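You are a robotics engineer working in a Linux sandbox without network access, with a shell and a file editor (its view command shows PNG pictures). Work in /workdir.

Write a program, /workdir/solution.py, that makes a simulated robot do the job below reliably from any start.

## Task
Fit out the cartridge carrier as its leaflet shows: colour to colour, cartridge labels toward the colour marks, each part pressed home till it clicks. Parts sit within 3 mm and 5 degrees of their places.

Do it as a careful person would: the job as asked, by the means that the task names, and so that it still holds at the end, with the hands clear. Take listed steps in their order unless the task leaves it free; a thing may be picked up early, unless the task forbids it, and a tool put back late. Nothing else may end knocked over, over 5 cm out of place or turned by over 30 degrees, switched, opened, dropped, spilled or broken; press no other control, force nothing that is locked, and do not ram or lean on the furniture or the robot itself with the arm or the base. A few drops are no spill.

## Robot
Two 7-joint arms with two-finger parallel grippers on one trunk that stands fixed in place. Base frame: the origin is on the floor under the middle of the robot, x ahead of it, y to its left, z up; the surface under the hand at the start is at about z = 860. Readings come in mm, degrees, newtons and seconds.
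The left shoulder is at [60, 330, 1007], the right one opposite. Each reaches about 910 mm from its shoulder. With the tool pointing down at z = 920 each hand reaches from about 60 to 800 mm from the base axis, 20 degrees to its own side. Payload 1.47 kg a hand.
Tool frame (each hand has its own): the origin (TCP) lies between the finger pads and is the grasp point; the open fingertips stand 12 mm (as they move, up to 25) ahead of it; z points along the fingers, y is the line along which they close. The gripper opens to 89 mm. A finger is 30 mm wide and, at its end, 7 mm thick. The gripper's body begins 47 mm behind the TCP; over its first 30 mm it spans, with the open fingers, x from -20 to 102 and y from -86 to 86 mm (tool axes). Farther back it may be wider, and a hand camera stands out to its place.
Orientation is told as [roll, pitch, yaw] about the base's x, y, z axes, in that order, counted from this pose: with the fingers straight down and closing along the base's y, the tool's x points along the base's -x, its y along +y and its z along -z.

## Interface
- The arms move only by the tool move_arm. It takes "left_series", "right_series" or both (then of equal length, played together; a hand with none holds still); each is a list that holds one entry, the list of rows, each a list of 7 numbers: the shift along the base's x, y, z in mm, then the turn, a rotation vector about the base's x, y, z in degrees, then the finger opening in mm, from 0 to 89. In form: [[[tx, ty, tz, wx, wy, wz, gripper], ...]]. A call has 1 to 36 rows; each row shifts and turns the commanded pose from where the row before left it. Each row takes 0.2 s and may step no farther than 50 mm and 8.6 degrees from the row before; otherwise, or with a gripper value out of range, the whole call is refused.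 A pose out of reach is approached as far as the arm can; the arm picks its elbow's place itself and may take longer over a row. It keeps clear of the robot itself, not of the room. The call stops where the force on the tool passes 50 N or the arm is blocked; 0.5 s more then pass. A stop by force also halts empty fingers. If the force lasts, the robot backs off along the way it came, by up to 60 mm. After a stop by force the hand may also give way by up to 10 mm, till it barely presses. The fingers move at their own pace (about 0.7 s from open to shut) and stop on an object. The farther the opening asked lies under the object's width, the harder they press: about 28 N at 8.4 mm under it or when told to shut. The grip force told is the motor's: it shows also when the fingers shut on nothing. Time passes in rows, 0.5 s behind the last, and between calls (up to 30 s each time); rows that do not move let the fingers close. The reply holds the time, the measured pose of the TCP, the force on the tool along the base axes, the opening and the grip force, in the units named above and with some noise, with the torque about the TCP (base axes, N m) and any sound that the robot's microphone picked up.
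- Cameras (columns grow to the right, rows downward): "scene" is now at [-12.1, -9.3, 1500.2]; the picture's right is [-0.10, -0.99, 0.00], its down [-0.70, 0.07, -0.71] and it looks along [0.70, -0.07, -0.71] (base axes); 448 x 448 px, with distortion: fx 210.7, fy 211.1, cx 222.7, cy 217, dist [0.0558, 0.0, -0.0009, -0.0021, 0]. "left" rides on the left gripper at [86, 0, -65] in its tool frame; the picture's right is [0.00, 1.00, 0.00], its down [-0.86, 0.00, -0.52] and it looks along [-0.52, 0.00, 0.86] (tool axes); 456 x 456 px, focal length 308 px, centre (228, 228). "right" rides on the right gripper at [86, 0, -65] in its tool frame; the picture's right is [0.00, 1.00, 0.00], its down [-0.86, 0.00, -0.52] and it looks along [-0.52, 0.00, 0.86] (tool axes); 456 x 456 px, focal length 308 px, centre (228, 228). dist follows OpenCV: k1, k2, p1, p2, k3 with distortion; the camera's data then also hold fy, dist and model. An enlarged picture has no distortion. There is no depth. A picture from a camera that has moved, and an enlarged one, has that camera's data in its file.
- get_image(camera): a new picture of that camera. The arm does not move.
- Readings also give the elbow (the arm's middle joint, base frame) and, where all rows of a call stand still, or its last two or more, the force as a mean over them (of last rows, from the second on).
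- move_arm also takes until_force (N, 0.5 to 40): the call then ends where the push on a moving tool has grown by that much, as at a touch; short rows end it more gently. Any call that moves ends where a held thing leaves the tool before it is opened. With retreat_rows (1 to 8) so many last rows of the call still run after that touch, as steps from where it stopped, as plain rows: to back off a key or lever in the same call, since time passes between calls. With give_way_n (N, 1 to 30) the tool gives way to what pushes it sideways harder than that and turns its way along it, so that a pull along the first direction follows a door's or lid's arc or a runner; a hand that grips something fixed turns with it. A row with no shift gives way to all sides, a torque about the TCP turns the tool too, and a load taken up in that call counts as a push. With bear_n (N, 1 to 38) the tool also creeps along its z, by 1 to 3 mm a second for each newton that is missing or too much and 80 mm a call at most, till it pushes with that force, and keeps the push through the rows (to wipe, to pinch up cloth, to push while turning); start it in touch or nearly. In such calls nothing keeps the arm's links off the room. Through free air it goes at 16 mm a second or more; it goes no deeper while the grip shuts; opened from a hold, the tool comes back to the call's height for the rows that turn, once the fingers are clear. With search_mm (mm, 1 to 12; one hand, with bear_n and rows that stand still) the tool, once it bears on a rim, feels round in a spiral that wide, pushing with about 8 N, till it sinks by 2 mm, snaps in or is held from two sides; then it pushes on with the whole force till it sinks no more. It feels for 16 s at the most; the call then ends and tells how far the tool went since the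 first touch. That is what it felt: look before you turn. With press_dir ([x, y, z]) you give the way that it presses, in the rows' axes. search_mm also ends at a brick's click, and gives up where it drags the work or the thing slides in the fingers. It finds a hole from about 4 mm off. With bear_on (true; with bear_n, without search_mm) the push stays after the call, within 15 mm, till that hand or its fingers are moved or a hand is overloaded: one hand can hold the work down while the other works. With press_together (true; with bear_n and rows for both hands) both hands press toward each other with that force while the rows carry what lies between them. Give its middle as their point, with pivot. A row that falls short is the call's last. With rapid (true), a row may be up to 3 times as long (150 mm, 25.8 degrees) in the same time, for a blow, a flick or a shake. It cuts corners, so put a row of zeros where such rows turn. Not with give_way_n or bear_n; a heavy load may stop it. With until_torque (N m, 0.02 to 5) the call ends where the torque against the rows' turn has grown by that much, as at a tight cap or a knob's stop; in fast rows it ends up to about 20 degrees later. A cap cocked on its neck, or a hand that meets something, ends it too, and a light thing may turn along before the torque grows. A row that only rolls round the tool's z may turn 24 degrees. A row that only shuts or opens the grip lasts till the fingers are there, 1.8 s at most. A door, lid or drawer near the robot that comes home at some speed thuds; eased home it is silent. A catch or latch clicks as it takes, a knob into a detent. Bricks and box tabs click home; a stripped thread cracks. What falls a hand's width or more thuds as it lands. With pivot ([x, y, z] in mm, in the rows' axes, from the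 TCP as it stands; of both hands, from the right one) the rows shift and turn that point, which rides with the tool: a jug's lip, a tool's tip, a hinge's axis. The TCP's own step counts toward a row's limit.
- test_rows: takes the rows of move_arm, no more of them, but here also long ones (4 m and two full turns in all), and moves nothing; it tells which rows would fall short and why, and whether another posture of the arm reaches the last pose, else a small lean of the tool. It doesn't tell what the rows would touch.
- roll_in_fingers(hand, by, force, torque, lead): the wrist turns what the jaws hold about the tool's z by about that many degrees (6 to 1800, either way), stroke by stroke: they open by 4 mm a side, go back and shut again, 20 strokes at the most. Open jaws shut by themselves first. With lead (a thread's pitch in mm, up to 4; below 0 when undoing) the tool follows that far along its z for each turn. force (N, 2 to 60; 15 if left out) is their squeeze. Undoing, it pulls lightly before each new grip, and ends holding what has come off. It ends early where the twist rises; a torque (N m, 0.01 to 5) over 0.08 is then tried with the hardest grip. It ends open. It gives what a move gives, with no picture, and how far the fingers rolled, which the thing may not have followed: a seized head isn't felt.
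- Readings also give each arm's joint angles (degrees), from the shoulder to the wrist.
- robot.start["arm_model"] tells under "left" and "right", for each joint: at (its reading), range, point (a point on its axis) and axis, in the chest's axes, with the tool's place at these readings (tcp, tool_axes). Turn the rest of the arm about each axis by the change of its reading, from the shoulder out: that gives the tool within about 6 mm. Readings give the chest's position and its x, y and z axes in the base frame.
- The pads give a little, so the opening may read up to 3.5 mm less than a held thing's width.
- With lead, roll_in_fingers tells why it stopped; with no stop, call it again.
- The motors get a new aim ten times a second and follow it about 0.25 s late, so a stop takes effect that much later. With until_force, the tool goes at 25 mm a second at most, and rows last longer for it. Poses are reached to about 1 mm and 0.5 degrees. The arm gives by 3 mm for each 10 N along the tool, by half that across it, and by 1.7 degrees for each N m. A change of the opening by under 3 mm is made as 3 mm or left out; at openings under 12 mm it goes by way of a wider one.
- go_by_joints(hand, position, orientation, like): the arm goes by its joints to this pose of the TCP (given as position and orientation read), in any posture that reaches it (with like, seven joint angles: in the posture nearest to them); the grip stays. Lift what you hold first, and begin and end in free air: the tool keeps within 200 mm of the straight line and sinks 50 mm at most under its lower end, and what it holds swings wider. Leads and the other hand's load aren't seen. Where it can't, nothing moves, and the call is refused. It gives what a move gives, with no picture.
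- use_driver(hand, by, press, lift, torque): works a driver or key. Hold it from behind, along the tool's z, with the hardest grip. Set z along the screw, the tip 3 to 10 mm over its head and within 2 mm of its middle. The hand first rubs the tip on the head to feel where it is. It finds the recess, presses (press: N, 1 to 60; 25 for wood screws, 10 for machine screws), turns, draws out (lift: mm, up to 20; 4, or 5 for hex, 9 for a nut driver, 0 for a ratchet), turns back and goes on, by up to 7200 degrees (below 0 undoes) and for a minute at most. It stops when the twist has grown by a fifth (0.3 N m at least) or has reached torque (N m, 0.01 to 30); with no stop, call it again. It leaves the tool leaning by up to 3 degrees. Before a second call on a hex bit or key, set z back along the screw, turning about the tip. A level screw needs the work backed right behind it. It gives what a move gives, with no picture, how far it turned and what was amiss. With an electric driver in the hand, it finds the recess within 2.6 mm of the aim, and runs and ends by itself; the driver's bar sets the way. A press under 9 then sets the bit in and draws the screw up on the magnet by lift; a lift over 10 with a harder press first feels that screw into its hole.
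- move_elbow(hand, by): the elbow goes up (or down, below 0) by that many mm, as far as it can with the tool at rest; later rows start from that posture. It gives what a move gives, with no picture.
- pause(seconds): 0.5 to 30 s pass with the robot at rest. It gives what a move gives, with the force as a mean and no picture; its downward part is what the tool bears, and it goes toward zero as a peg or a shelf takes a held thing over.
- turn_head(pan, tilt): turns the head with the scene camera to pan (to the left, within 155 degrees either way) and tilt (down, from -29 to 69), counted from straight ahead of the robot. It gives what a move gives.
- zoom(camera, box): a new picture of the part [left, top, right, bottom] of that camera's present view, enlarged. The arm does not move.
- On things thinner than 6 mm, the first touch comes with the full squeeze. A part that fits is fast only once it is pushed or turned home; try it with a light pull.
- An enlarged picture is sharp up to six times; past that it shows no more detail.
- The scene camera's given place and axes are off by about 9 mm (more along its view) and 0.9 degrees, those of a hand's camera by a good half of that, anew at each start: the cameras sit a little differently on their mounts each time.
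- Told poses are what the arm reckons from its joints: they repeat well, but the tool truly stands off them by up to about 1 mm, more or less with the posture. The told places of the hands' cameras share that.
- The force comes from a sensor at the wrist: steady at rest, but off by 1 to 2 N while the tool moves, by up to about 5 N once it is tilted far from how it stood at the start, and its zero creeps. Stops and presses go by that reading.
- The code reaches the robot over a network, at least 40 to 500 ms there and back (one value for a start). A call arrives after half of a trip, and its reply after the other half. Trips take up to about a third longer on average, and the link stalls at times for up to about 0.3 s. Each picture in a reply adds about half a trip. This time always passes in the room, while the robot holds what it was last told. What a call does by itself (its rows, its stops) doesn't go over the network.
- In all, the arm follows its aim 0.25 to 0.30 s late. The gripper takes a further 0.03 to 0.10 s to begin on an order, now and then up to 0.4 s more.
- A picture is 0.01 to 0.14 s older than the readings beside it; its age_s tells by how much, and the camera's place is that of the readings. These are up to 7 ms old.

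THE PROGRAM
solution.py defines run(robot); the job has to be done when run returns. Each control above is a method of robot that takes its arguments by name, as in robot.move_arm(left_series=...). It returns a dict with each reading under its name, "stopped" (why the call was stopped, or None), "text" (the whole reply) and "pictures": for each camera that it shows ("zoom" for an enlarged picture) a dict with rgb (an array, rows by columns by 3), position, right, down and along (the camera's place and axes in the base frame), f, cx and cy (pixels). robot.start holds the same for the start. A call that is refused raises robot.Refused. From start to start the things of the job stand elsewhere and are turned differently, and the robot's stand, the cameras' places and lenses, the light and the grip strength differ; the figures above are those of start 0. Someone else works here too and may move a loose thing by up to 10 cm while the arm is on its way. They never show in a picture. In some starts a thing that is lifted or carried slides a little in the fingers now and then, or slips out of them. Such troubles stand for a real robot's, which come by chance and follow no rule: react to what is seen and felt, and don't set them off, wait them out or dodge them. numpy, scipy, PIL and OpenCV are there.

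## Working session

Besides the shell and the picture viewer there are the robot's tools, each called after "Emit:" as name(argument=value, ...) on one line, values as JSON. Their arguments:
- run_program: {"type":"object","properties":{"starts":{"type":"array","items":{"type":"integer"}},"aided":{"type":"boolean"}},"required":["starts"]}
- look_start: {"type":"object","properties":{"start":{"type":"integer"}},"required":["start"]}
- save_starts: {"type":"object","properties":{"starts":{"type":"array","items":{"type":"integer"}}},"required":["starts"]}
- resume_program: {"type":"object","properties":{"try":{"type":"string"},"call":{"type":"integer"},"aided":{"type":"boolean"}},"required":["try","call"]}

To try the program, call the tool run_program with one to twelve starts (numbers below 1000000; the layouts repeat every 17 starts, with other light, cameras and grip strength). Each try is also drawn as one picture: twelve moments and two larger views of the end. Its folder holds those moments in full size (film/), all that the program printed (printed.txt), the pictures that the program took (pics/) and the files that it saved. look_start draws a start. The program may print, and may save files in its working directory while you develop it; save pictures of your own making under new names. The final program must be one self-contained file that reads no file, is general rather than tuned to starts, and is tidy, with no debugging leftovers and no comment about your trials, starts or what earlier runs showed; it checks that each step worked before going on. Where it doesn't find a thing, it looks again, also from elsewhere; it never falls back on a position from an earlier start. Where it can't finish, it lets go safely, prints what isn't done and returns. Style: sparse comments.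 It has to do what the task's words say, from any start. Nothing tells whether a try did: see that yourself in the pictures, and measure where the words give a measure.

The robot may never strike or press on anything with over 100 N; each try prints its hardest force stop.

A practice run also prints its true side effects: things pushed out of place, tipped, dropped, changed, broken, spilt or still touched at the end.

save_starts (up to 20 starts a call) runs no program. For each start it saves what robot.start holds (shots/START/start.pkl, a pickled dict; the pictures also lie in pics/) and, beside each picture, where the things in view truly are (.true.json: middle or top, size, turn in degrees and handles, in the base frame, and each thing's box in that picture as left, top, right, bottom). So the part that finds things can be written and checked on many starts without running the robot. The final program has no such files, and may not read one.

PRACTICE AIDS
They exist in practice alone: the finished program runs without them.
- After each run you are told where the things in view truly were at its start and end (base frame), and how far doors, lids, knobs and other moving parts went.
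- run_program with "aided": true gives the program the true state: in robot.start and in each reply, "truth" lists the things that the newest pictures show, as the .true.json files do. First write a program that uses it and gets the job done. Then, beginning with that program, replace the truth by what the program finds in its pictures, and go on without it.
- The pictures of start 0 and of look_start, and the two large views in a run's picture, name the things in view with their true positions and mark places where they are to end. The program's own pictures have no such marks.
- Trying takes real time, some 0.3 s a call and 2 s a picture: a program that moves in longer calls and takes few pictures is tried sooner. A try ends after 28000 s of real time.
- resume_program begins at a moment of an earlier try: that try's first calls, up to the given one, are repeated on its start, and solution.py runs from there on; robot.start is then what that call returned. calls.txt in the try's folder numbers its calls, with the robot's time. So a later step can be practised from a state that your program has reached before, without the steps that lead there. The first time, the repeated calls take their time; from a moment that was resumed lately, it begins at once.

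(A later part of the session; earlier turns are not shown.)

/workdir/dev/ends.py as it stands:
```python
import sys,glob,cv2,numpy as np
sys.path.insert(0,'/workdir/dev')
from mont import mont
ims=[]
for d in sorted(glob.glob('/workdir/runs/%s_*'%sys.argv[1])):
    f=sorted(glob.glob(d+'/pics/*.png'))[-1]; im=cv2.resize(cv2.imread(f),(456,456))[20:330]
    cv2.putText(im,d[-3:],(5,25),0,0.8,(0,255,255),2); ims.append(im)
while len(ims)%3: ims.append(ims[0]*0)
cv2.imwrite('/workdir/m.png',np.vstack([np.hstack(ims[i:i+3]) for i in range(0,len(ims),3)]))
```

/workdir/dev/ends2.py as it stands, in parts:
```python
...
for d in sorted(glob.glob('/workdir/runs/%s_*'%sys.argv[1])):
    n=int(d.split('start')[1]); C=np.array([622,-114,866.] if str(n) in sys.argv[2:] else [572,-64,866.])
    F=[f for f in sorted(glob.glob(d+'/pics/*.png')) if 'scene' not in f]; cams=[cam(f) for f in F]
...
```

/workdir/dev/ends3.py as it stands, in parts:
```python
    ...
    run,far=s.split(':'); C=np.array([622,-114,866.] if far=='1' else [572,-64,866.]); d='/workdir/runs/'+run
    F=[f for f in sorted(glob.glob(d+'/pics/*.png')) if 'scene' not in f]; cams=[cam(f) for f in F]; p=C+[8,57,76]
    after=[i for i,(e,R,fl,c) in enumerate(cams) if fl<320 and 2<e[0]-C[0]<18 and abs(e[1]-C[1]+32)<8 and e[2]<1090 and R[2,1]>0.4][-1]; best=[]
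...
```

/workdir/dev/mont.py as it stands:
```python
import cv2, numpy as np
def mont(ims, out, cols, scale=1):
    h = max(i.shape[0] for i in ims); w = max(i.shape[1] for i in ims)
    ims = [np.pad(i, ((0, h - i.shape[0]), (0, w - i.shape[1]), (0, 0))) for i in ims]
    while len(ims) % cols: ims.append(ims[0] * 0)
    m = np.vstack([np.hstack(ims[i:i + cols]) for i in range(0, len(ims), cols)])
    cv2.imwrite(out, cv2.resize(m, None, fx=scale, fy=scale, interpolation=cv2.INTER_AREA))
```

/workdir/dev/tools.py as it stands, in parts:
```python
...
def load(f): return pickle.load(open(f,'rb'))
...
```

View /workdir/m.png

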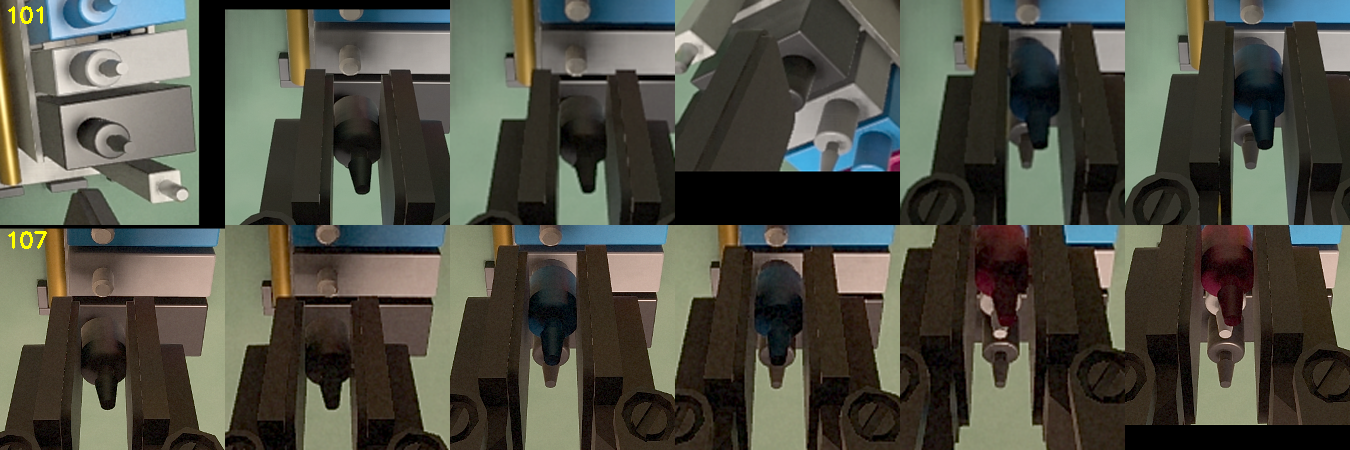

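Emit:
run_program(starts=[109,110,111,112,113,114,115,116])

```text
start 109: the program ran to its end; ended at 1848 s after 805 calls; force stops 0; side effects: none; picture: runs/030_start109/film.png
truly, at the start (base frame, mm): print head middle [470.0, -223.0, 874.0], turned 112.0 degrees; strip sensor middle [536.0, -305.0, 874.0], turned -167.0 degrees; black cartridge middle [636.0, 95.0, 879.0], turned 171.0 degrees; grey cartridge middle [513.0, 141.0, 875.0], turned -35.0 degrees; blue cartridge middle [696.0, 154.0, 872.0], turned 16.0 degrees; pink cartridge middle [461.0, 29.0, 875.0], turned 160.0 degrees; yellow cartridge middle [630.0, 6.0, 875.0], turned 102.0 degrees; black tube connector middle [459.0, -373.0, 872.0], turned -153.0 degrees; grey tube connector middle [690.0, -254.0, 866.0], turned 81.0 degrees; blue tube connector middle [626.0, -300.0, 872.0], turned -13.0 degrees; pink tube connector middle [500.0, -122.0, 872.0], turned 72.0 degrees; yellow tube connector middle [634.0, -153.0, 872.0], turned 149.0 degrees; clamp bar middle [468.0, -100.0, 872.0], turned -90.0 degrees; green job board middle [546.0, -100.0, 867.0], turned -90.0 degrees; carrier body middle [571.0, -115.0, 903.0], turned -90.0 degrees; teal t-shirt middle [558.0, 330.0, 882.0], its own corners (two of the hem, then the upper outer ends) [[507.0, 307.0, 863.0], [562.0, 336.0, 862.0], [590.0, 268.0, 861.0], [514.0, 445.0, 861.0]], the middle of its top edge [603.0, 365.0, 862.0], 22% lying open
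truly, at the end (base frame, mm): strip sensor middle [567.0, -191.0, 882.0], turned 90.0 degrees; black cartridge middle [567.0, -57.0, 913.0], turned -90.0 degrees; grey cartridge middle [567.0, -82.0, 913.0], turned -90.0 degrees; blue cartridge middle [567.0, -103.0, 913.0], turned -90.0 degrees; pink cartridge middle [567.0, -124.0, 913.0], turned -90.0 degrees; yellow cartridge middle [567.0, -145.0, 913.0], turned -90.0 degrees; black tube connector middle [580.0, -57.0, 943.0], turned 39.0 degrees; grey tube connector middle [580.0, -82.0, 943.0], turned -155.0 degrees; blue tube connector middle [580.0, -103.0, 943.0], turned -18.0 degrees; pink tube connector middle [580.0, -124.0, 943.0], turned 61.0 degrees; yellow tube connector middle [580.0, -145.0, 943.0], turned 19.0 degrees; clamp bar middle [555.0, -99.0, 937.0], turned 90.0 degrees; teal t-shirt middle [558.0, 330.0, 882.0], its own corners (two of the hem, then the upper outer ends) [[507.0, 307.0, 863.0], [562.0, 336.0, 862.0], [590.0, 268.0, 861.0], [514.0, 445.0, 861.0]], the middle of its top edge [603.0, 365.0, 862.0], 22% lying open; folded teal t-shirt middle [561.0, -544.0, 891.0], turned -89.0 degrees; folded teal t-shirt middle [571.0, -540.0, 870.0], turned -91.0 degrees
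Every part clicked home.

start 110: the program ran to its end; ended at 1762 s after 702 calls; force stops 0; side effects: none; picture: runs/030_start110/film.png
truly, at the start (base frame, mm): print head middle [475.0, -288.0, 874.0], turned 56.0 degrees; strip sensor middle [690.0, -193.0, 868.0], turned 125.0 degrees; black cartridge middle [449.0, 97.0, 879.0], turned 14.0 degrees; grey cartridge middle [694.0, -74.0, 872.0], turned 1.0 degrees; blue cartridge middle [637.0, 150.0, 875.0], turned 95.0 degrees; pink cartridge middle [634.0, 14.0, 875.0], turned -6.0 degrees; yellow cartridge middle [534.0, 138.0, 875.0], turned -71.0 degrees; black tube connector middle [374.0, -37.0, 866.0], turned 69.0 degrees; grey tube connector middle [521.0, -344.0, 872.0], turned 165.0 degrees; blue tube connector middle [470.0, -202.0, 872.0], turned 117.0 degrees; pink tube connector middle [417.0, -193.0, 871.0], turned -180.0 degrees; yellow tube connector middle [569.0, -332.0, 872.0], turned 28.0 degrees; clamp bar middle [445.0, -91.0, 872.0], turned -83.0 degrees; green job board middle [546.0, -50.0, 867.0], turned -90.0 degrees; carrier body middle [571.0, -65.0, 903.0], turned -90.0 degrees; teal t-shirt middle [558.0, 380.0, 882.0], its own corners (two of the hem, then the upper outer ends) [[507.0, 357.0, 863.0], [562.0, 386.0, 862.0], [590.0, 318.0, 861.0], [514.0, 495.0, 861.0]], the middle of its top edge [603.0, 415.0, 862.0], 22% lying open
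truly, at the end (base frame, mm): strip sensor middle [567.0, -141.0, 882.0], turned -90.0 degrees; black cartridge middle [567.0, -7.0, 913.0], turned -90.0 degrees; grey cartridge middle [567.0, -32.0, 913.0], turned -90.0 degrees; blue cartridge middle [567.0, -53.0, 913.0], turned -90.0 degrees; pink cartridge middle [567.0, -74.0, 913.0], turned -90.0 degrees; yellow cartridge middle [567.0, -95.0, 913.0], turned -90.0 degrees; black tube connector middle [580.0, -7.0, 944.0], turned -7.0 degrees; clamp bar middle [555.0, -49.0, 937.0], turned 90.0 degrees; teal t-shirt middle [558.0, 380.0, 882.0], its own corners (two of the hem, then the upper outer ends) [[507.0, 357.0, 863.0], [562.0, 386.0, 862.0], [590.0, 318.0, 861.0], [514.0, 495.0, 861.0]], the middle of its top edge [603.0, 415.0, 862.0], 22% lying open; folded teal t-shirt middle [561.0, -494.0, 891.0], turned -89.0 degrees; folded teal t-shirt middle [571.0, -490.0, 870.0], turned -91.0 degrees
Every part clicked home.

start 111: the program ran to its end; ended at 1746 s after 765 calls; force stops 0; side effects: none; picture: runs/030_start111/film.png
truly, at the start (base frame, mm): print head middle [549.0, -299.0, 874.0], turned 2.0 degrees; strip sensor middle [491.0, -148.0, 874.0], turned -111.0 degrees; black cartridge middle [635.0, 4.0, 879.0], turned -5.0 degrees; grey cartridge middle [460.0, 179.0, 875.0], turned 168.0 degrees; blue cartridge middle [536.0, 189.0, 875.0], turned 3.0 degrees; pink cartridge middle [612.0, 170.0, 875.0], turned 176.0 degrees; yellow cartridge middle [614.0, 101.0, 875.0], turned 77.0 degrees; black tube connector middle [645.0, -121.0, 872.0], turned -9.0 degrees; grey tube connector middle [437.0, -203.0, 872.0], turned 155.0 degrees; blue tube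 connector middle [554.0, -220.0, 872.0], turned 84.0 degrees; pink tube connector middle [653.0, -202.0, 872.0], turned -116.0 degrees; yellow tube connector middle [404.0, -87.0, 866.0], turned -25.0 degrees; clamp bar middle [450.0, -19.0, 872.0], turned -103.0 degrees; green job board middle [546.0, -50.0, 867.0], turned -90.0 degrees; carrier body middle [571.0, -65.0, 903.0], turned -90.0 degrees
truly, at the end (base frame, mm): strip sensor middle [566.0, -141.0, 882.0], turned 90.0 degrees; black cartridge middle [567.0, -7.0, 913.0], turned -90.0 degrees; grey cartridge middle [567.0, -32.0, 913.0], turned -90.0 degrees; blue cartridge middle [567.0, -53.0, 913.0], turned -90.0 degrees; pink cartridge middle [567.0, -74.0, 913.0], turned -90.0 degrees; yellow cartridge middle [567.0, -95.0, 913.0], turned -90.0 degrees; black tube connector middle [580.0, -7.0, 943.0], turned -60.0 degrees; blue tube connector middle [580.0, -53.0, 943.0], turned -115.0 degrees; pink tube connector middle [580.0, -74.0, 943.0], turned 8.0 degrees; yellow tube connector middle [579.0, -95.0, 943.0], turned 22.0 degrees; clamp bar middle [554.0, -49.0, 937.0], turned 90.0 degrees; teal t-shirt middle [558.0, 380.0, 882.0], its own corners (two of the hem, then the upper outer ends) [[507.0, 357.0, 863.0], [562.0, 386.0, 862.0], [590.0, 318.0, 861.0], [514.0, 495.0, 861.0]], the middle of its top edge [603.0, 415.0, 862.0], 22% lying open; folded teal t-shirt middle [561.0, -494.0, 891.0], turned -89.0 degrees; folded teal t-shirt middle [571.0, -490.0, 870.0], turned -91.0 degrees
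Every part clicked home.

start 112: the program ran to its end; ended at 2356 s after 977 calls; force stops 0; side effects: none; picture: runs/030_start112/film.png
truly, at the start (base frame, mm): print head middle [689.0, 92.0, 868.0], turned 93.0 degrees; strip sensor middle [508.0, -63.0, 874.0], turned -163.0 degrees; black cartridge middle [575.0, 150.0, 879.0], turned -107.0 degrees; grey cartridge middle [474.0, -175.0, 875.0], turned 50.0 degrees; blue cartridge middle [474.0, 163.0, 875.0], turned 178.0 degrees; pink cartridge middle [640.0, 167.0, 875.0], turned -166.0 degrees; yellow cartridge middle [551.0, 61.0, 875.0], turned 98.0 degrees; black tube connector middle [457.0, -99.0, 872.0], turned -62.0 degrees; grey tube connector middle [498.0, -314.0, 872.0], turned -176.0 degrees; blue tube connector middle [512.0, -274.0, 872.0], turned -166.0 degrees; pink tube connector middle [681.0, -83.0, 866.0], turned -161.0 degrees; yellow tube connector middle [549.0, -259.0, 872.0], turned -159.0 degrees; clamp bar middle [495.0, 45.0, 872.0], turned -84.0 degrees; green job board middle [546.0, -50.0, 867.0], turned -90.0 degrees; carrier body middle [571.0, -65.0, 903.0], turned -90.0 degrees; teal t-shirt middle [558.0, 380.0, 882.0], its own corners (two of the hem, then the upper outer ends) [[507.0, 357.0, 863.0], [562.0, 386.0, 862.0], [590.0, 318.0, 861.0], [514.0, 495.0, 861.0]], the middle of its top edge [603.0, 415.0, 862.0], 22% lying open
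truly, at the end (base frame, mm): print head middle [567.0, -49.0, 878.0], turned 90.0 degrees; strip sensor middle [567.0, -141.0, 882.0], turned -90.0 degrees; black cartridge middle [567.0, -7.0, 913.0], turned -90.0 degrees; grey cartridge middle [567.0, -32.0, 913.0], turned -90.0 degrees; blue cartridge middle [567.0, -53.0, 913.0], turned -90.0 degrees; pink cartridge middle [567.0, -74.0, 913.0], turned -90.0 degrees; yellow cartridge middle [567.0, -95.0, 913.0], turned -90.0 degrees; black tube connector middle [580.0, -7.0, 943.0], turned -14.0 degrees; clamp bar middle [555.0, -49.0, 937.0], turned 90.0 degrees; teal t-shirt middle [558.0, 380.0, 882.0], its own corners (two of the hem, then the upper outer ends) [[507.0, 357.0, 863.0], [562.0, 386.0, 862.0], [590.0, 318.0, 861.0], [514.0, 495.0, 861.0]], the middle of its top edge [603.0, 415.0, 862.0], 22% lying open; folded teal t-shirt middle [561.0, -494.0, 891.0], turned -89.0 degrees; folded teal t-shirt middle [571.0, -490.0, 870.0], turned -91.0 degrees
Every part clicked home.

start 113: the program ran to its end; ended at 1547 s after 674 calls; force stops 0; side effects: none; picture: runs/030_start113/film.png
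truly, at the start (base frame, mm): print head middle [639.0, -216.0, 874.0], turned -11.0 degrees; strip sensor middle [443.0, -223.0, 874.0], turned -144.0 degrees; black cartridge middle [611.0, 151.0, 879.0], turned -81.0 degrees; grey cartridge middle [500.0, -61.0, 875.0], turned -166.0 degrees; blue cartridge middle [461.0, 208.0, 875.0], turned 22.0 degrees; pink cartridge middle [574.0, 213.0, 875.0], turned 152.0 degrees; yellow cartridge middle [516.0, 113.0, 875.0], turned 66.0 degrees; black tube connector middle [585.0, -193.0, 872.0], turned -131.0 degrees; grey tube connector middle [504.0, -104.0, 872.0], turned 174.0 degrees; blue tube connector middle [463.0, -291.0, 872.0], turned 157.0 degrees; pink tube connector middle [406.0, -308.0, 866.0], turned -53.0 degrees; yellow tube connector middle [408.0, -159.0, 866.0], turned 167.0 degrees; clamp bar middle [459.0, -41.0, 872.0], turned -90.0 degrees; folded teal t-shirt middle [561.0, -494.0, 891.0], turned -89.0 degrees; folded teal t-shirt middle [571.0, -490.0, 870.0], turned -91.0 degrees; carrier body middle [571.0, -65.0, 903.0], turned -90.0 degrees
truly, at the end (base frame, mm): print head middle [567.0, -49.0, 878.0], turned -90.0 degrees; strip sensor middle [567.0, -141.0, 882.0], turned -90.0 degrees; black cartridge middle [567.0, -7.0, 913.0], turned -90.0 degrees; grey cartridge middle [567.0, -32.0, 913.0], turned -90.0 degrees; blue cartridge middle [567.0, -53.0, 913.0], turned -90.0 degrees; pink cartridge middle [567.0, -74.0, 913.0], turned -90.0 degrees; yellow cartridge middle [567.0, -95.0, 913.0], turned -90.0 degrees; black tube connector middle [580.0, -7.0, 943.0], turned 22.0 degrees; grey tube connector middle [580.0, -32.0, 943.0], turned -128.0 degrees; yellow tube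 connector middle [580.0, -95.0, 943.0], turned 20.0 degrees; clamp bar middle [555.0, -49.0, 937.0], turned 90.0 degrees; teal t-shirt middle [558.0, 380.0, 882.0], its own corners (two of the hem, then the upper outer ends) [[507.0, 357.0, 863.0], [562.0, 386.0, 862.0], [590.0, 318.0, 861.0], [514.0, 495.0, 861.0]], the middle of its top edge [603.0, 415.0, 862.0], 22% lying open; folded teal t-shirt middle [561.0, -494.0, 891.0], turned -89.0 degrees; folded teal t-shirt middle [571.0, -490.0, 870.0], turned -91.0 degrees
Every part clicked home.

start 114: the program ran to its end; ended at 1852 s after 816 calls; force stops 0; side effects: none; picture: runs/030_start114/film.png
truly, at the start (base frame, mm): print head middle [585.0, -246.0, 874.0], turned -73.0 degrees; strip sensor middle [623.0, -336.0, 874.0], turned 91.0 degrees; black cartridge middle [562.0, 220.0, 879.0], turned -102.0 degrees; grey cartridge middle [544.0, 165.0, 875.0], turned -139.0 degrees; blue cartridge middle [491.0, 147.0, 875.0], turned -54.0 degrees; pink cartridge middle [573.0, 88.0, 875.0], turned -99.0 degrees; yellow cartridge middle [641.0, 80.0, 875.0], turned -167.0 degrees; black tube connector middle [684.0, -188.0, 866.0], turned -156.0 degrees; grey tube connector middle [633.0, -206.0, 872.0], turned 97.0 degrees; blue tube connector middle [440.0, -80.0, 872.0], turned 35.0 degrees; pink tube connector middle [521.0, -249.0, 872.0], turned -18.0 degrees; yellow tube connector middle [439.0, 52.0, 872.0], turned -92.0 degrees; clamp bar middle [514.0, -82.0, 872.0], turned -91.0 degrees; carrier body middle [571.0, -65.0, 903.0], turned -90.0 degrees; green job board middle [546.0, -50.0, 867.0], turned -90.0 degrees
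truly, at the end (base frame, mm): strip sensor middle [567.0, -141.0, 882.0], turned -90.0 degrees; black cartridge middle [567.0, -7.0, 913.0], turned -90.0 degrees; grey cartridge middle [567.0, -32.0, 913.0], turned -90.0 degrees; blue cartridge middle [567.0, -53.0, 913.0], turned -90.0 degrees; pink cartridge middle [567.0, -74.0, 913.0], turned -90.0 degrees; yellow cartridge middle [567.0, -95.0, 913.0], turned -90.0 degrees; black tube connector middle [580.0, -7.0, 943.0], turned 91.0 degrees; grey tube connector middle [580.0, -32.0, 943.0], turned 15.0 degrees; blue tube connector middle [580.0, -53.0, 943.0], turned -150.0 degrees; yellow tube connector middle [580.0, -95.0, 943.0], turned -80.0 degrees; clamp bar middle [555.0, -49.0, 937.0], turned -90.0 degrees; teal t-shirt middle [558.0, 380.0, 882.0], its own corners (two of the hem, then the upper outer ends) [[507.0, 357.0, 863.0], [562.0, 386.0, 862.0], [590.0, 318.0, 861.0], [514.0, 495.0, 861.0]], the middle of its top edge [603.0, 415.0, 862.0], 22% lying open; folded teal t-shirt middle [561.0, -494.0, 891.0], turned -89.0 degrees; folded teal t-shirt middle [571.0, -490.0, 870.0], turned -91.0 degrees
Every part clicked home.

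start 115: the program ran to its end; ended at 1674 s after 735 calls; force stops 0; side effects: none; picture: runs/030_start115/film.png
truly, at the start (base frame, mm): print head middle [474.0, -287.0, 874.0], turned -23.0 degrees; strip sensor middle [646.0, -122.0, 874.0], turned 140.0 degrees; black cartridge middle [643.0, -17.0, 892.0], turned -26.0 degrees; grey cartridge middle [472.0, -170.0, 875.0], turned -89.0 degrees; blue cartridge middle [487.0, 91.0, 875.0], turned 55.0 degrees; pink cartridge middle [538.0, 237.0, 875.0], turned -72.0 degrees; yellow cartridge middle [579.0, 144.0, 875.0], turned -17.0 degrees; black tube connector middle [683.0, -320.0, 866.0], turned 151.0 degrees; grey tube connector middle [544.0, -232.0, 872.0], turned -53.0 degrees; blue tube connector middle [402.0, -215.0, 866.0], turned -80.0 degrees; pink tube connector middle [501.0, -124.0, 872.0], turned -164.0 degrees; yellow tube connector middle [402.0, -108.0, 866.0], turned 179.0 degrees; clamp bar middle [468.0, -50.0, 872.0], turned -90.0 degrees; green job board middle [546.0, -50.0, 867.0], turned -90.0 degrees; carrier body middle [571.0, -65.0, 903.0], turned -90.0 degrees; teal t-shirt middle [558.0, 380.0, 882.0], its own corners (two of the hem, then the upper outer ends) [[507.0, 357.0, 863.0], [562.0, 386.0, 862.0], [590.0, 318.0, 861.0], [514.0, 495.0, 861.0]], the middle of its top edge [603.0, 415.0, 862.0], 22% lying open
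truly, at the end (base frame, mm): strip sensor middle [567.0, -141.0, 882.0], turned -90.0 degrees; black cartridge middle [567.0, -7.0, 913.0], turned -90.0 degrees; grey cartridge middle [567.0, -32.0, 913.0], turned -90.0 degrees; blue cartridge middle [567.0, -53.0, 913.0], turned -90.0 degrees; pink cartridge middle [567.0, -74.0, 913.0], turned -90.0 degrees; yellow cartridge middle [567.0, -95.0, 913.0], turned -90.0 degrees; pink tube connector middle [580.0, -74.0, 943.0], turned -107.0 degrees; yellow tube connector middle [580.0, -95.0, 943.0], turned -111.0 degrees; clamp bar middle [555.0, -49.0, 937.0], turned 90.0 degrees; teal t-shirt middle [558.0, 380.0, 882.0], its own corners (two of the hem, then the upper outer ends) [[507.0, 357.0, 863.0], [562.0, 386.0, 862.0], [590.0, 318.0, 861.0], [514.0, 495.0, 861.0]], the middle of its top edge [603.0, 415.0, 862.0], 22% lying open; folded teal t-shirt middle [561.0, -494.0, 891.0], turned -89.0 degrees; folded teal t-shirt middle [571.0, -490.0, 870.0], turned -91.0 degrees
Every part clicked home.

start 116: the program ran to its end; ended at 1846 s after 758 calls; force stops 0; side effects: none; picture: runs/030_start116/film.png
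truly, at the start (base frame, mm): print head middle [692.0, -269.0, 874.0], turned -56.0 degrees; strip sensor middle [500.0, -286.0, 874.0], turned -169.0 degrees; black cartridge middle [553.0, -150.0, 879.0], turned 1.0 degrees; grey cartridge middle [505.0, 63.0, 875.0], turned -3.0 degrees; blue cartridge middle [509.0, 135.0, 875.0], turned 46.0 degrees; pink cartridge middle [578.0, 15.0, 875.0], turned -45.0 degrees; yellow cartridge middle [531.0, -70.0, 875.0], turned -101.0 degrees; black tube connector middle [707.0, -79.0, 873.0], turned 154.0 degrees; grey tube connector middle [458.0, -243.0, 866.0], turned -150.0 degrees; blue tube connector middle [641.0, -319.0, 872.0], turned -8.0 degrees; pink tube connector middle [457.0, -180.0, 866.0], turned 171.0 degrees; yellow tube connector middle [705.0, -359.0, 872.0], turned -50.0 degrees; clamp bar middle [640.0, 103.0, 872.0], turned 3.0 degrees; green job board middle [596.0, -100.0, 867.0], turned -90.0 degrees; carrier body middle [621.0, -115.0, 903.0], turned -90.0 degrees; teal t-shirt middle [608.0, 330.0, 882.0], its own corners (two of the hem, then the upper outer ends) [[557.0, 307.0, 863.0], [612.0, 336.0, 862.0], [640.0, 268.0, 861.0], [564.0, 445.0, 861.0]], the middle of its top edge [653.0, 365.0, 862.0], 22% lying open
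truly, at the end (base frame, mm): strip sensor middle [616.0, -191.0, 882.0], turned 90.0 degrees; black cartridge middle [617.0, -57.0, 913.0], turned -90.0 degrees; grey cartridge middle [616.0, -82.0, 913.0], turned -90.0 degrees; blue cartridge middle [616.0, -103.0, 913.0], turned -90.0 degrees; pink cartridge middle [616.0, -124.0, 913.0], turned -90.0 degrees; yellow cartridge middle [616.0, -145.0, 913.0], turned -90.0 degrees; clamp bar middle [604.0, -99.0, 937.0], turned -90.0 degrees; teal t-shirt middle [608.0, 330.0, 882.0], its own corners (two of the hem, then the upper outer ends) [[557.0, 307.0, 863.0], [612.0, 336.0, 862.0], [640.0, 268.0, 861.0], [564.0, 445.0, 861.0]], the middle of its top edge [653.0, 365.0, 862.0], 22% lying open; folded teal t-shirt middle [611.0, -544.0, 891.0], turned -89.0 degrees; folded teal t-shirt middle [621.0, -540.0, 870.0], turned -91.0 degrees
Every part clicked home.
```

```bash
cd /workdir; python3 dev/ends.py 030; cp m.png m0.png
sed -i "s/C=np.array(\[622,-114,866.\] if str(n) in sys.argv\[2:\] else \[572,-64,866.\])/C=np.array({116:[622,-114,866.],109:[572,-114,866.]}.get(n,[572,-64,866.]))/" dev/ends2.py; python3 dev/ends2.py 030; cp m.png m1.png
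for d in runs/029_* runs/030_*; do echo -n "$(basename $d):$(grep -c pause $d/calls.txt) "; done
```

```text
029_start101:13 029_start102:13 029_start103:13 029_start104:13 029_start105:13 029_start106:13 029_start107:13 029_start108:13 030_start109:13 030_start110:13 030_start111:13 030_start112:13 030_start113:13 030_start114:13 030_start115:13 030_start116:13 Traceback (most recent call last):
  File "/workdir/dev/ends2.py", line 20, in <module>
    ims+=[crop(F[-1],p+[0,-8,0],36)]*(3-len(ims))
          ~~~~^^^^^^^^^^^^^^^^^^^^^
  File "/workdir/dev/ends2.py", line 8, in crop
    return cv2.resize(np.uint8(255*(im/255)**0.65),(225,225),interpolation=cv2.INTER_CUBIC)
           ~~~~~~~~~~^^^^^^^^^^^^^^^^^^^^^^^^^^^^^^^^^^^^^^^^^^^^^^^^^^^^^^^^^^^^^^^^^^^^^^
cv2.error: OpenCV(4.12.0) /io/opencv/modules/imgproc/src/resize.cpp:4208: error: (-215:Assertion failed) !ssize.empty() in function 'resize'
```

View /workdir/m0.png

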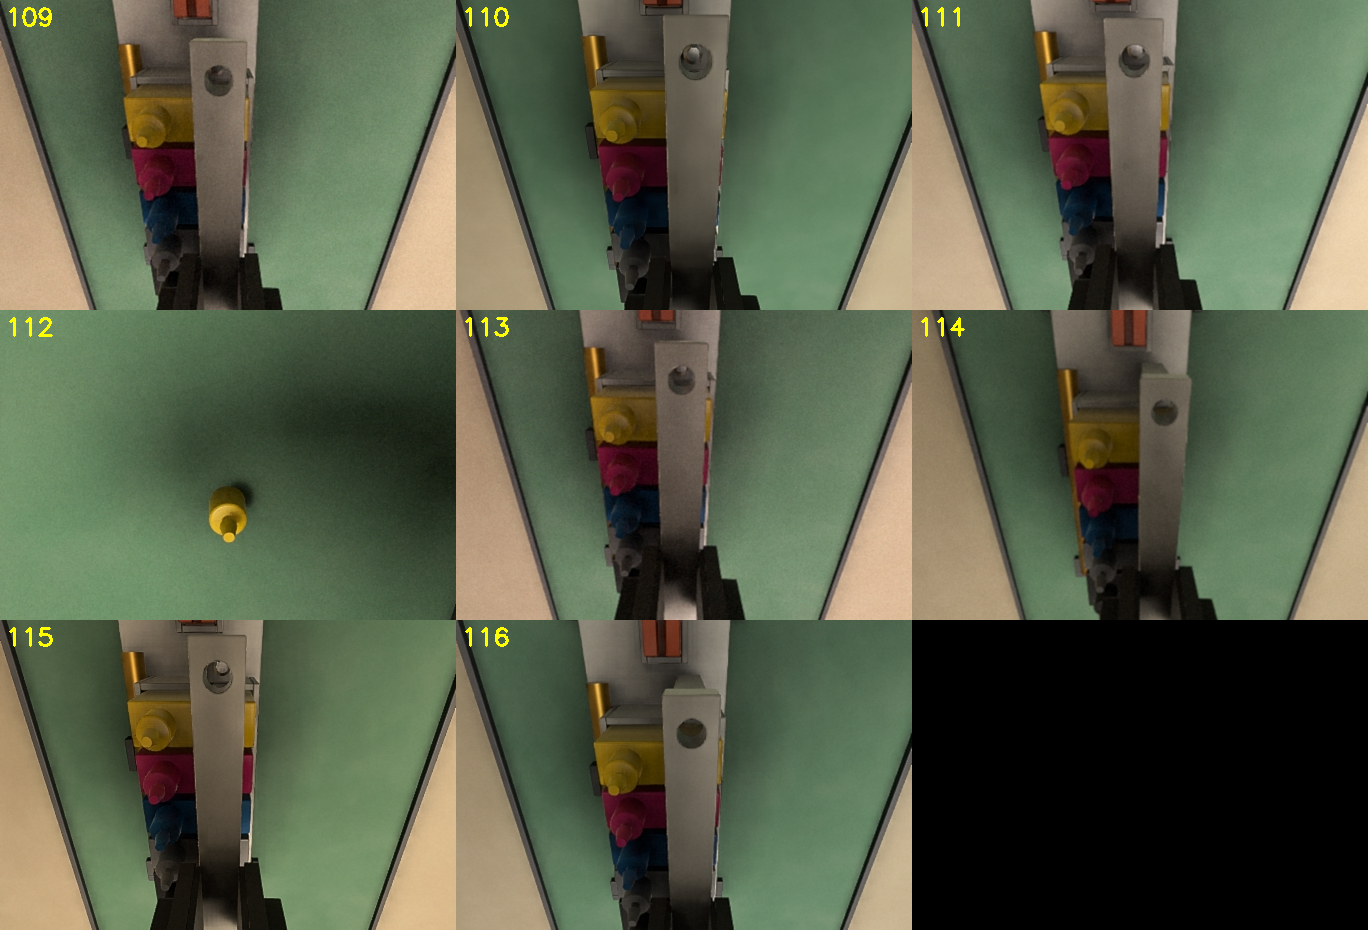

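View /workdir/m1.png

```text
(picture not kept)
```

```bash
cd /workdir; ls runs/030_start112/pics | grep png | sort -n | tail -3
sed -i "s#sorted(glob.glob(d+'/pics/\*.png'))#sorted(glob.glob(d+'/pics/*.png'),key=lambda f:int(f.split('/')[-1].split('_')[0]))#" dev/ends.py dev/ends2.py dev/ends3.py
python3 dev/ends2.py 030; cp m.png m1.png; python3 dev/ends3.py 030_start115:0 030_start116:1; python3 - <<'EOF'
import cv2,glob,numpy as np,json,re
F=sorted(glob.glob('/workdir/runs/030_start112/pics/*.png'),key=lambda f:int(f.split('/')[-1].split('_')[0]))
a=cv2.imread('/workdir/m.png'); b=cv2.resize(cv2.imread(F[-1]),(450,450)); cv2.putText(b,'112',(5,25),0,0.8,(0,255,255),2)
cv2.imwrite('/workdir/m0.png',np.hstack([b,a]))
# picks (1.6x picture) that were not followed by a picture of the held part
for d in sorted(glob.glob('/workdir/runs/029_*')+glob.glob('/workdir/runs/030_*')):
    F=[f for f in sorted(glob.glob(d+'/pics/*.json'),key=lambda f:int(f.split('/')[-1].split('_')[0])) if 'scene' not in f]
    calls=[l.split() for l in open(d+'/calls.txt') if l.strip()]; pc=[i for i,c in enumerate(calls) if c[3] in('zoom','get_image')][1:]
    F=F[len(F)-len(pc):]; fs=[round(json.load(open(f))['f']/308,2) for f in F]; out=[]
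    for i in range(12,len(fs)-1):
        if abs(fs[i]-1.6)<0.015 and not any(abs(fs[i+1]-h)<0.018 for h in (1.735,2.055,2.605)): out.append((pc[i]+1,pc[i+1]-pc[i]-1,fs[i+1]))
    print(d[-3:],out)
EOF
```

```text
1021_right.png
1029_right.png
1030_right.png
101 [(127, 10, 1.0), (167, 10, 1.0)]
102 [(288, 8, 2.0)]
103 [(176, 8, 2.0)]
104 [(401, 10, 1.0), (507, 10, 1.0)]
105 [(126, 8, 2.0), (280, 11, 1.0), (392, 10, 1.0), (438, 10, 1.0), (639, 10, 1.0), (660, 10, 1.0)]
106 []
107 [(56, 2, 2.0), (316, 10, 1.0)]
108 []
109 [(193, 11, 1.0), (213, 8, 2.0), (280, 11, 1.0), (414, 10, 1.0)]
110 []
111 []
112 [(81, 8, 2.0), (274, 10, 1.0), (295, 10, 1.0), (543, 10, 1.0), (867, 10, 1.0)]
113 [(80, 9, 2.0)]
114 [(557, 10, 1.0), (597, 10, 1.0)]
115 []
116 []
```

View /workdir/m0.png

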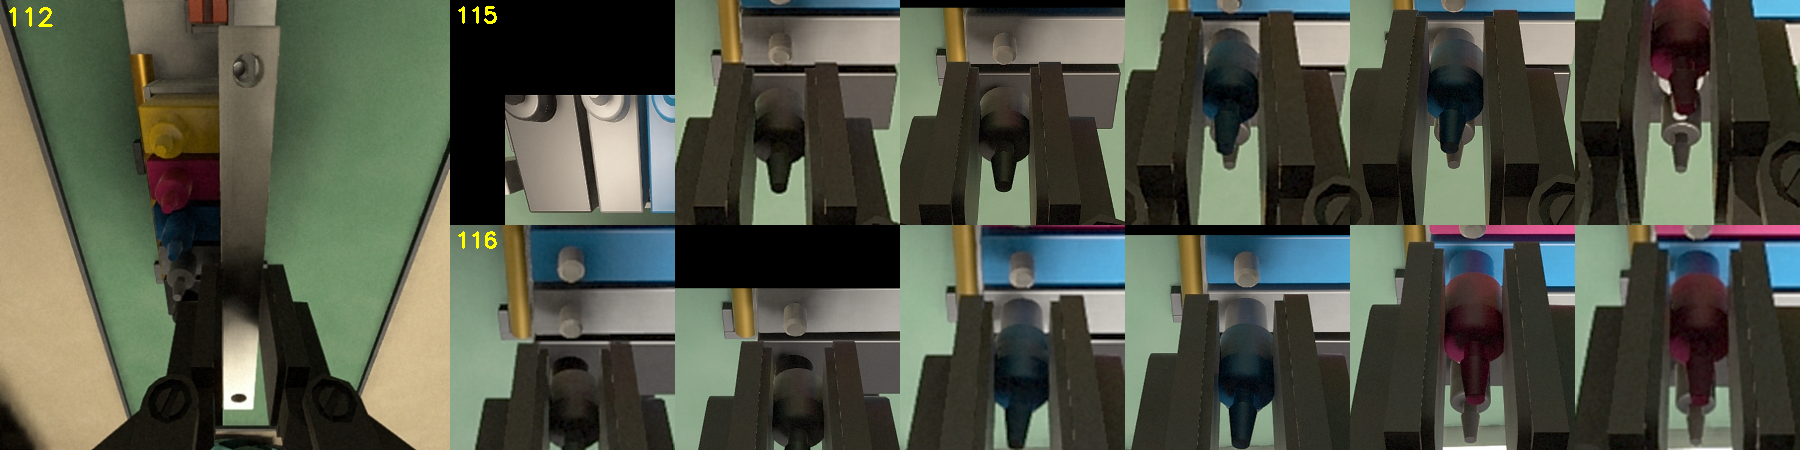

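View /workdir/m1.png

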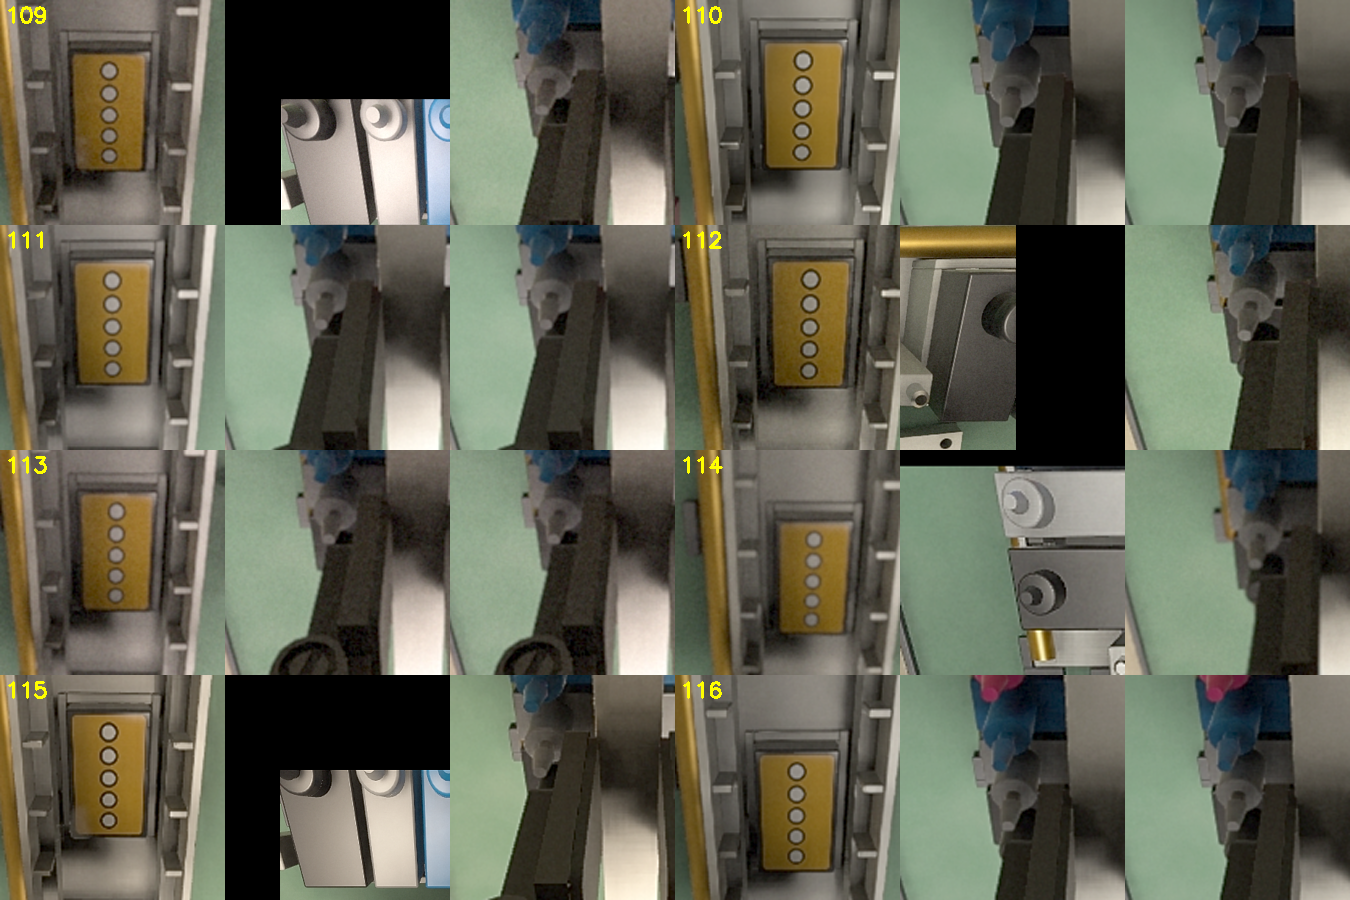

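```bash
cd /workdir; cmp solution.py runs/030_start116/solution.py && cmp solution.py runs/029_start101/solution.py && echo "solution.py is the build that ran in both batches"; grep -c -i -E 'truth|pickle|open\(' solution.py
```

```text
solution.py is the build that ran in both batches
0
```

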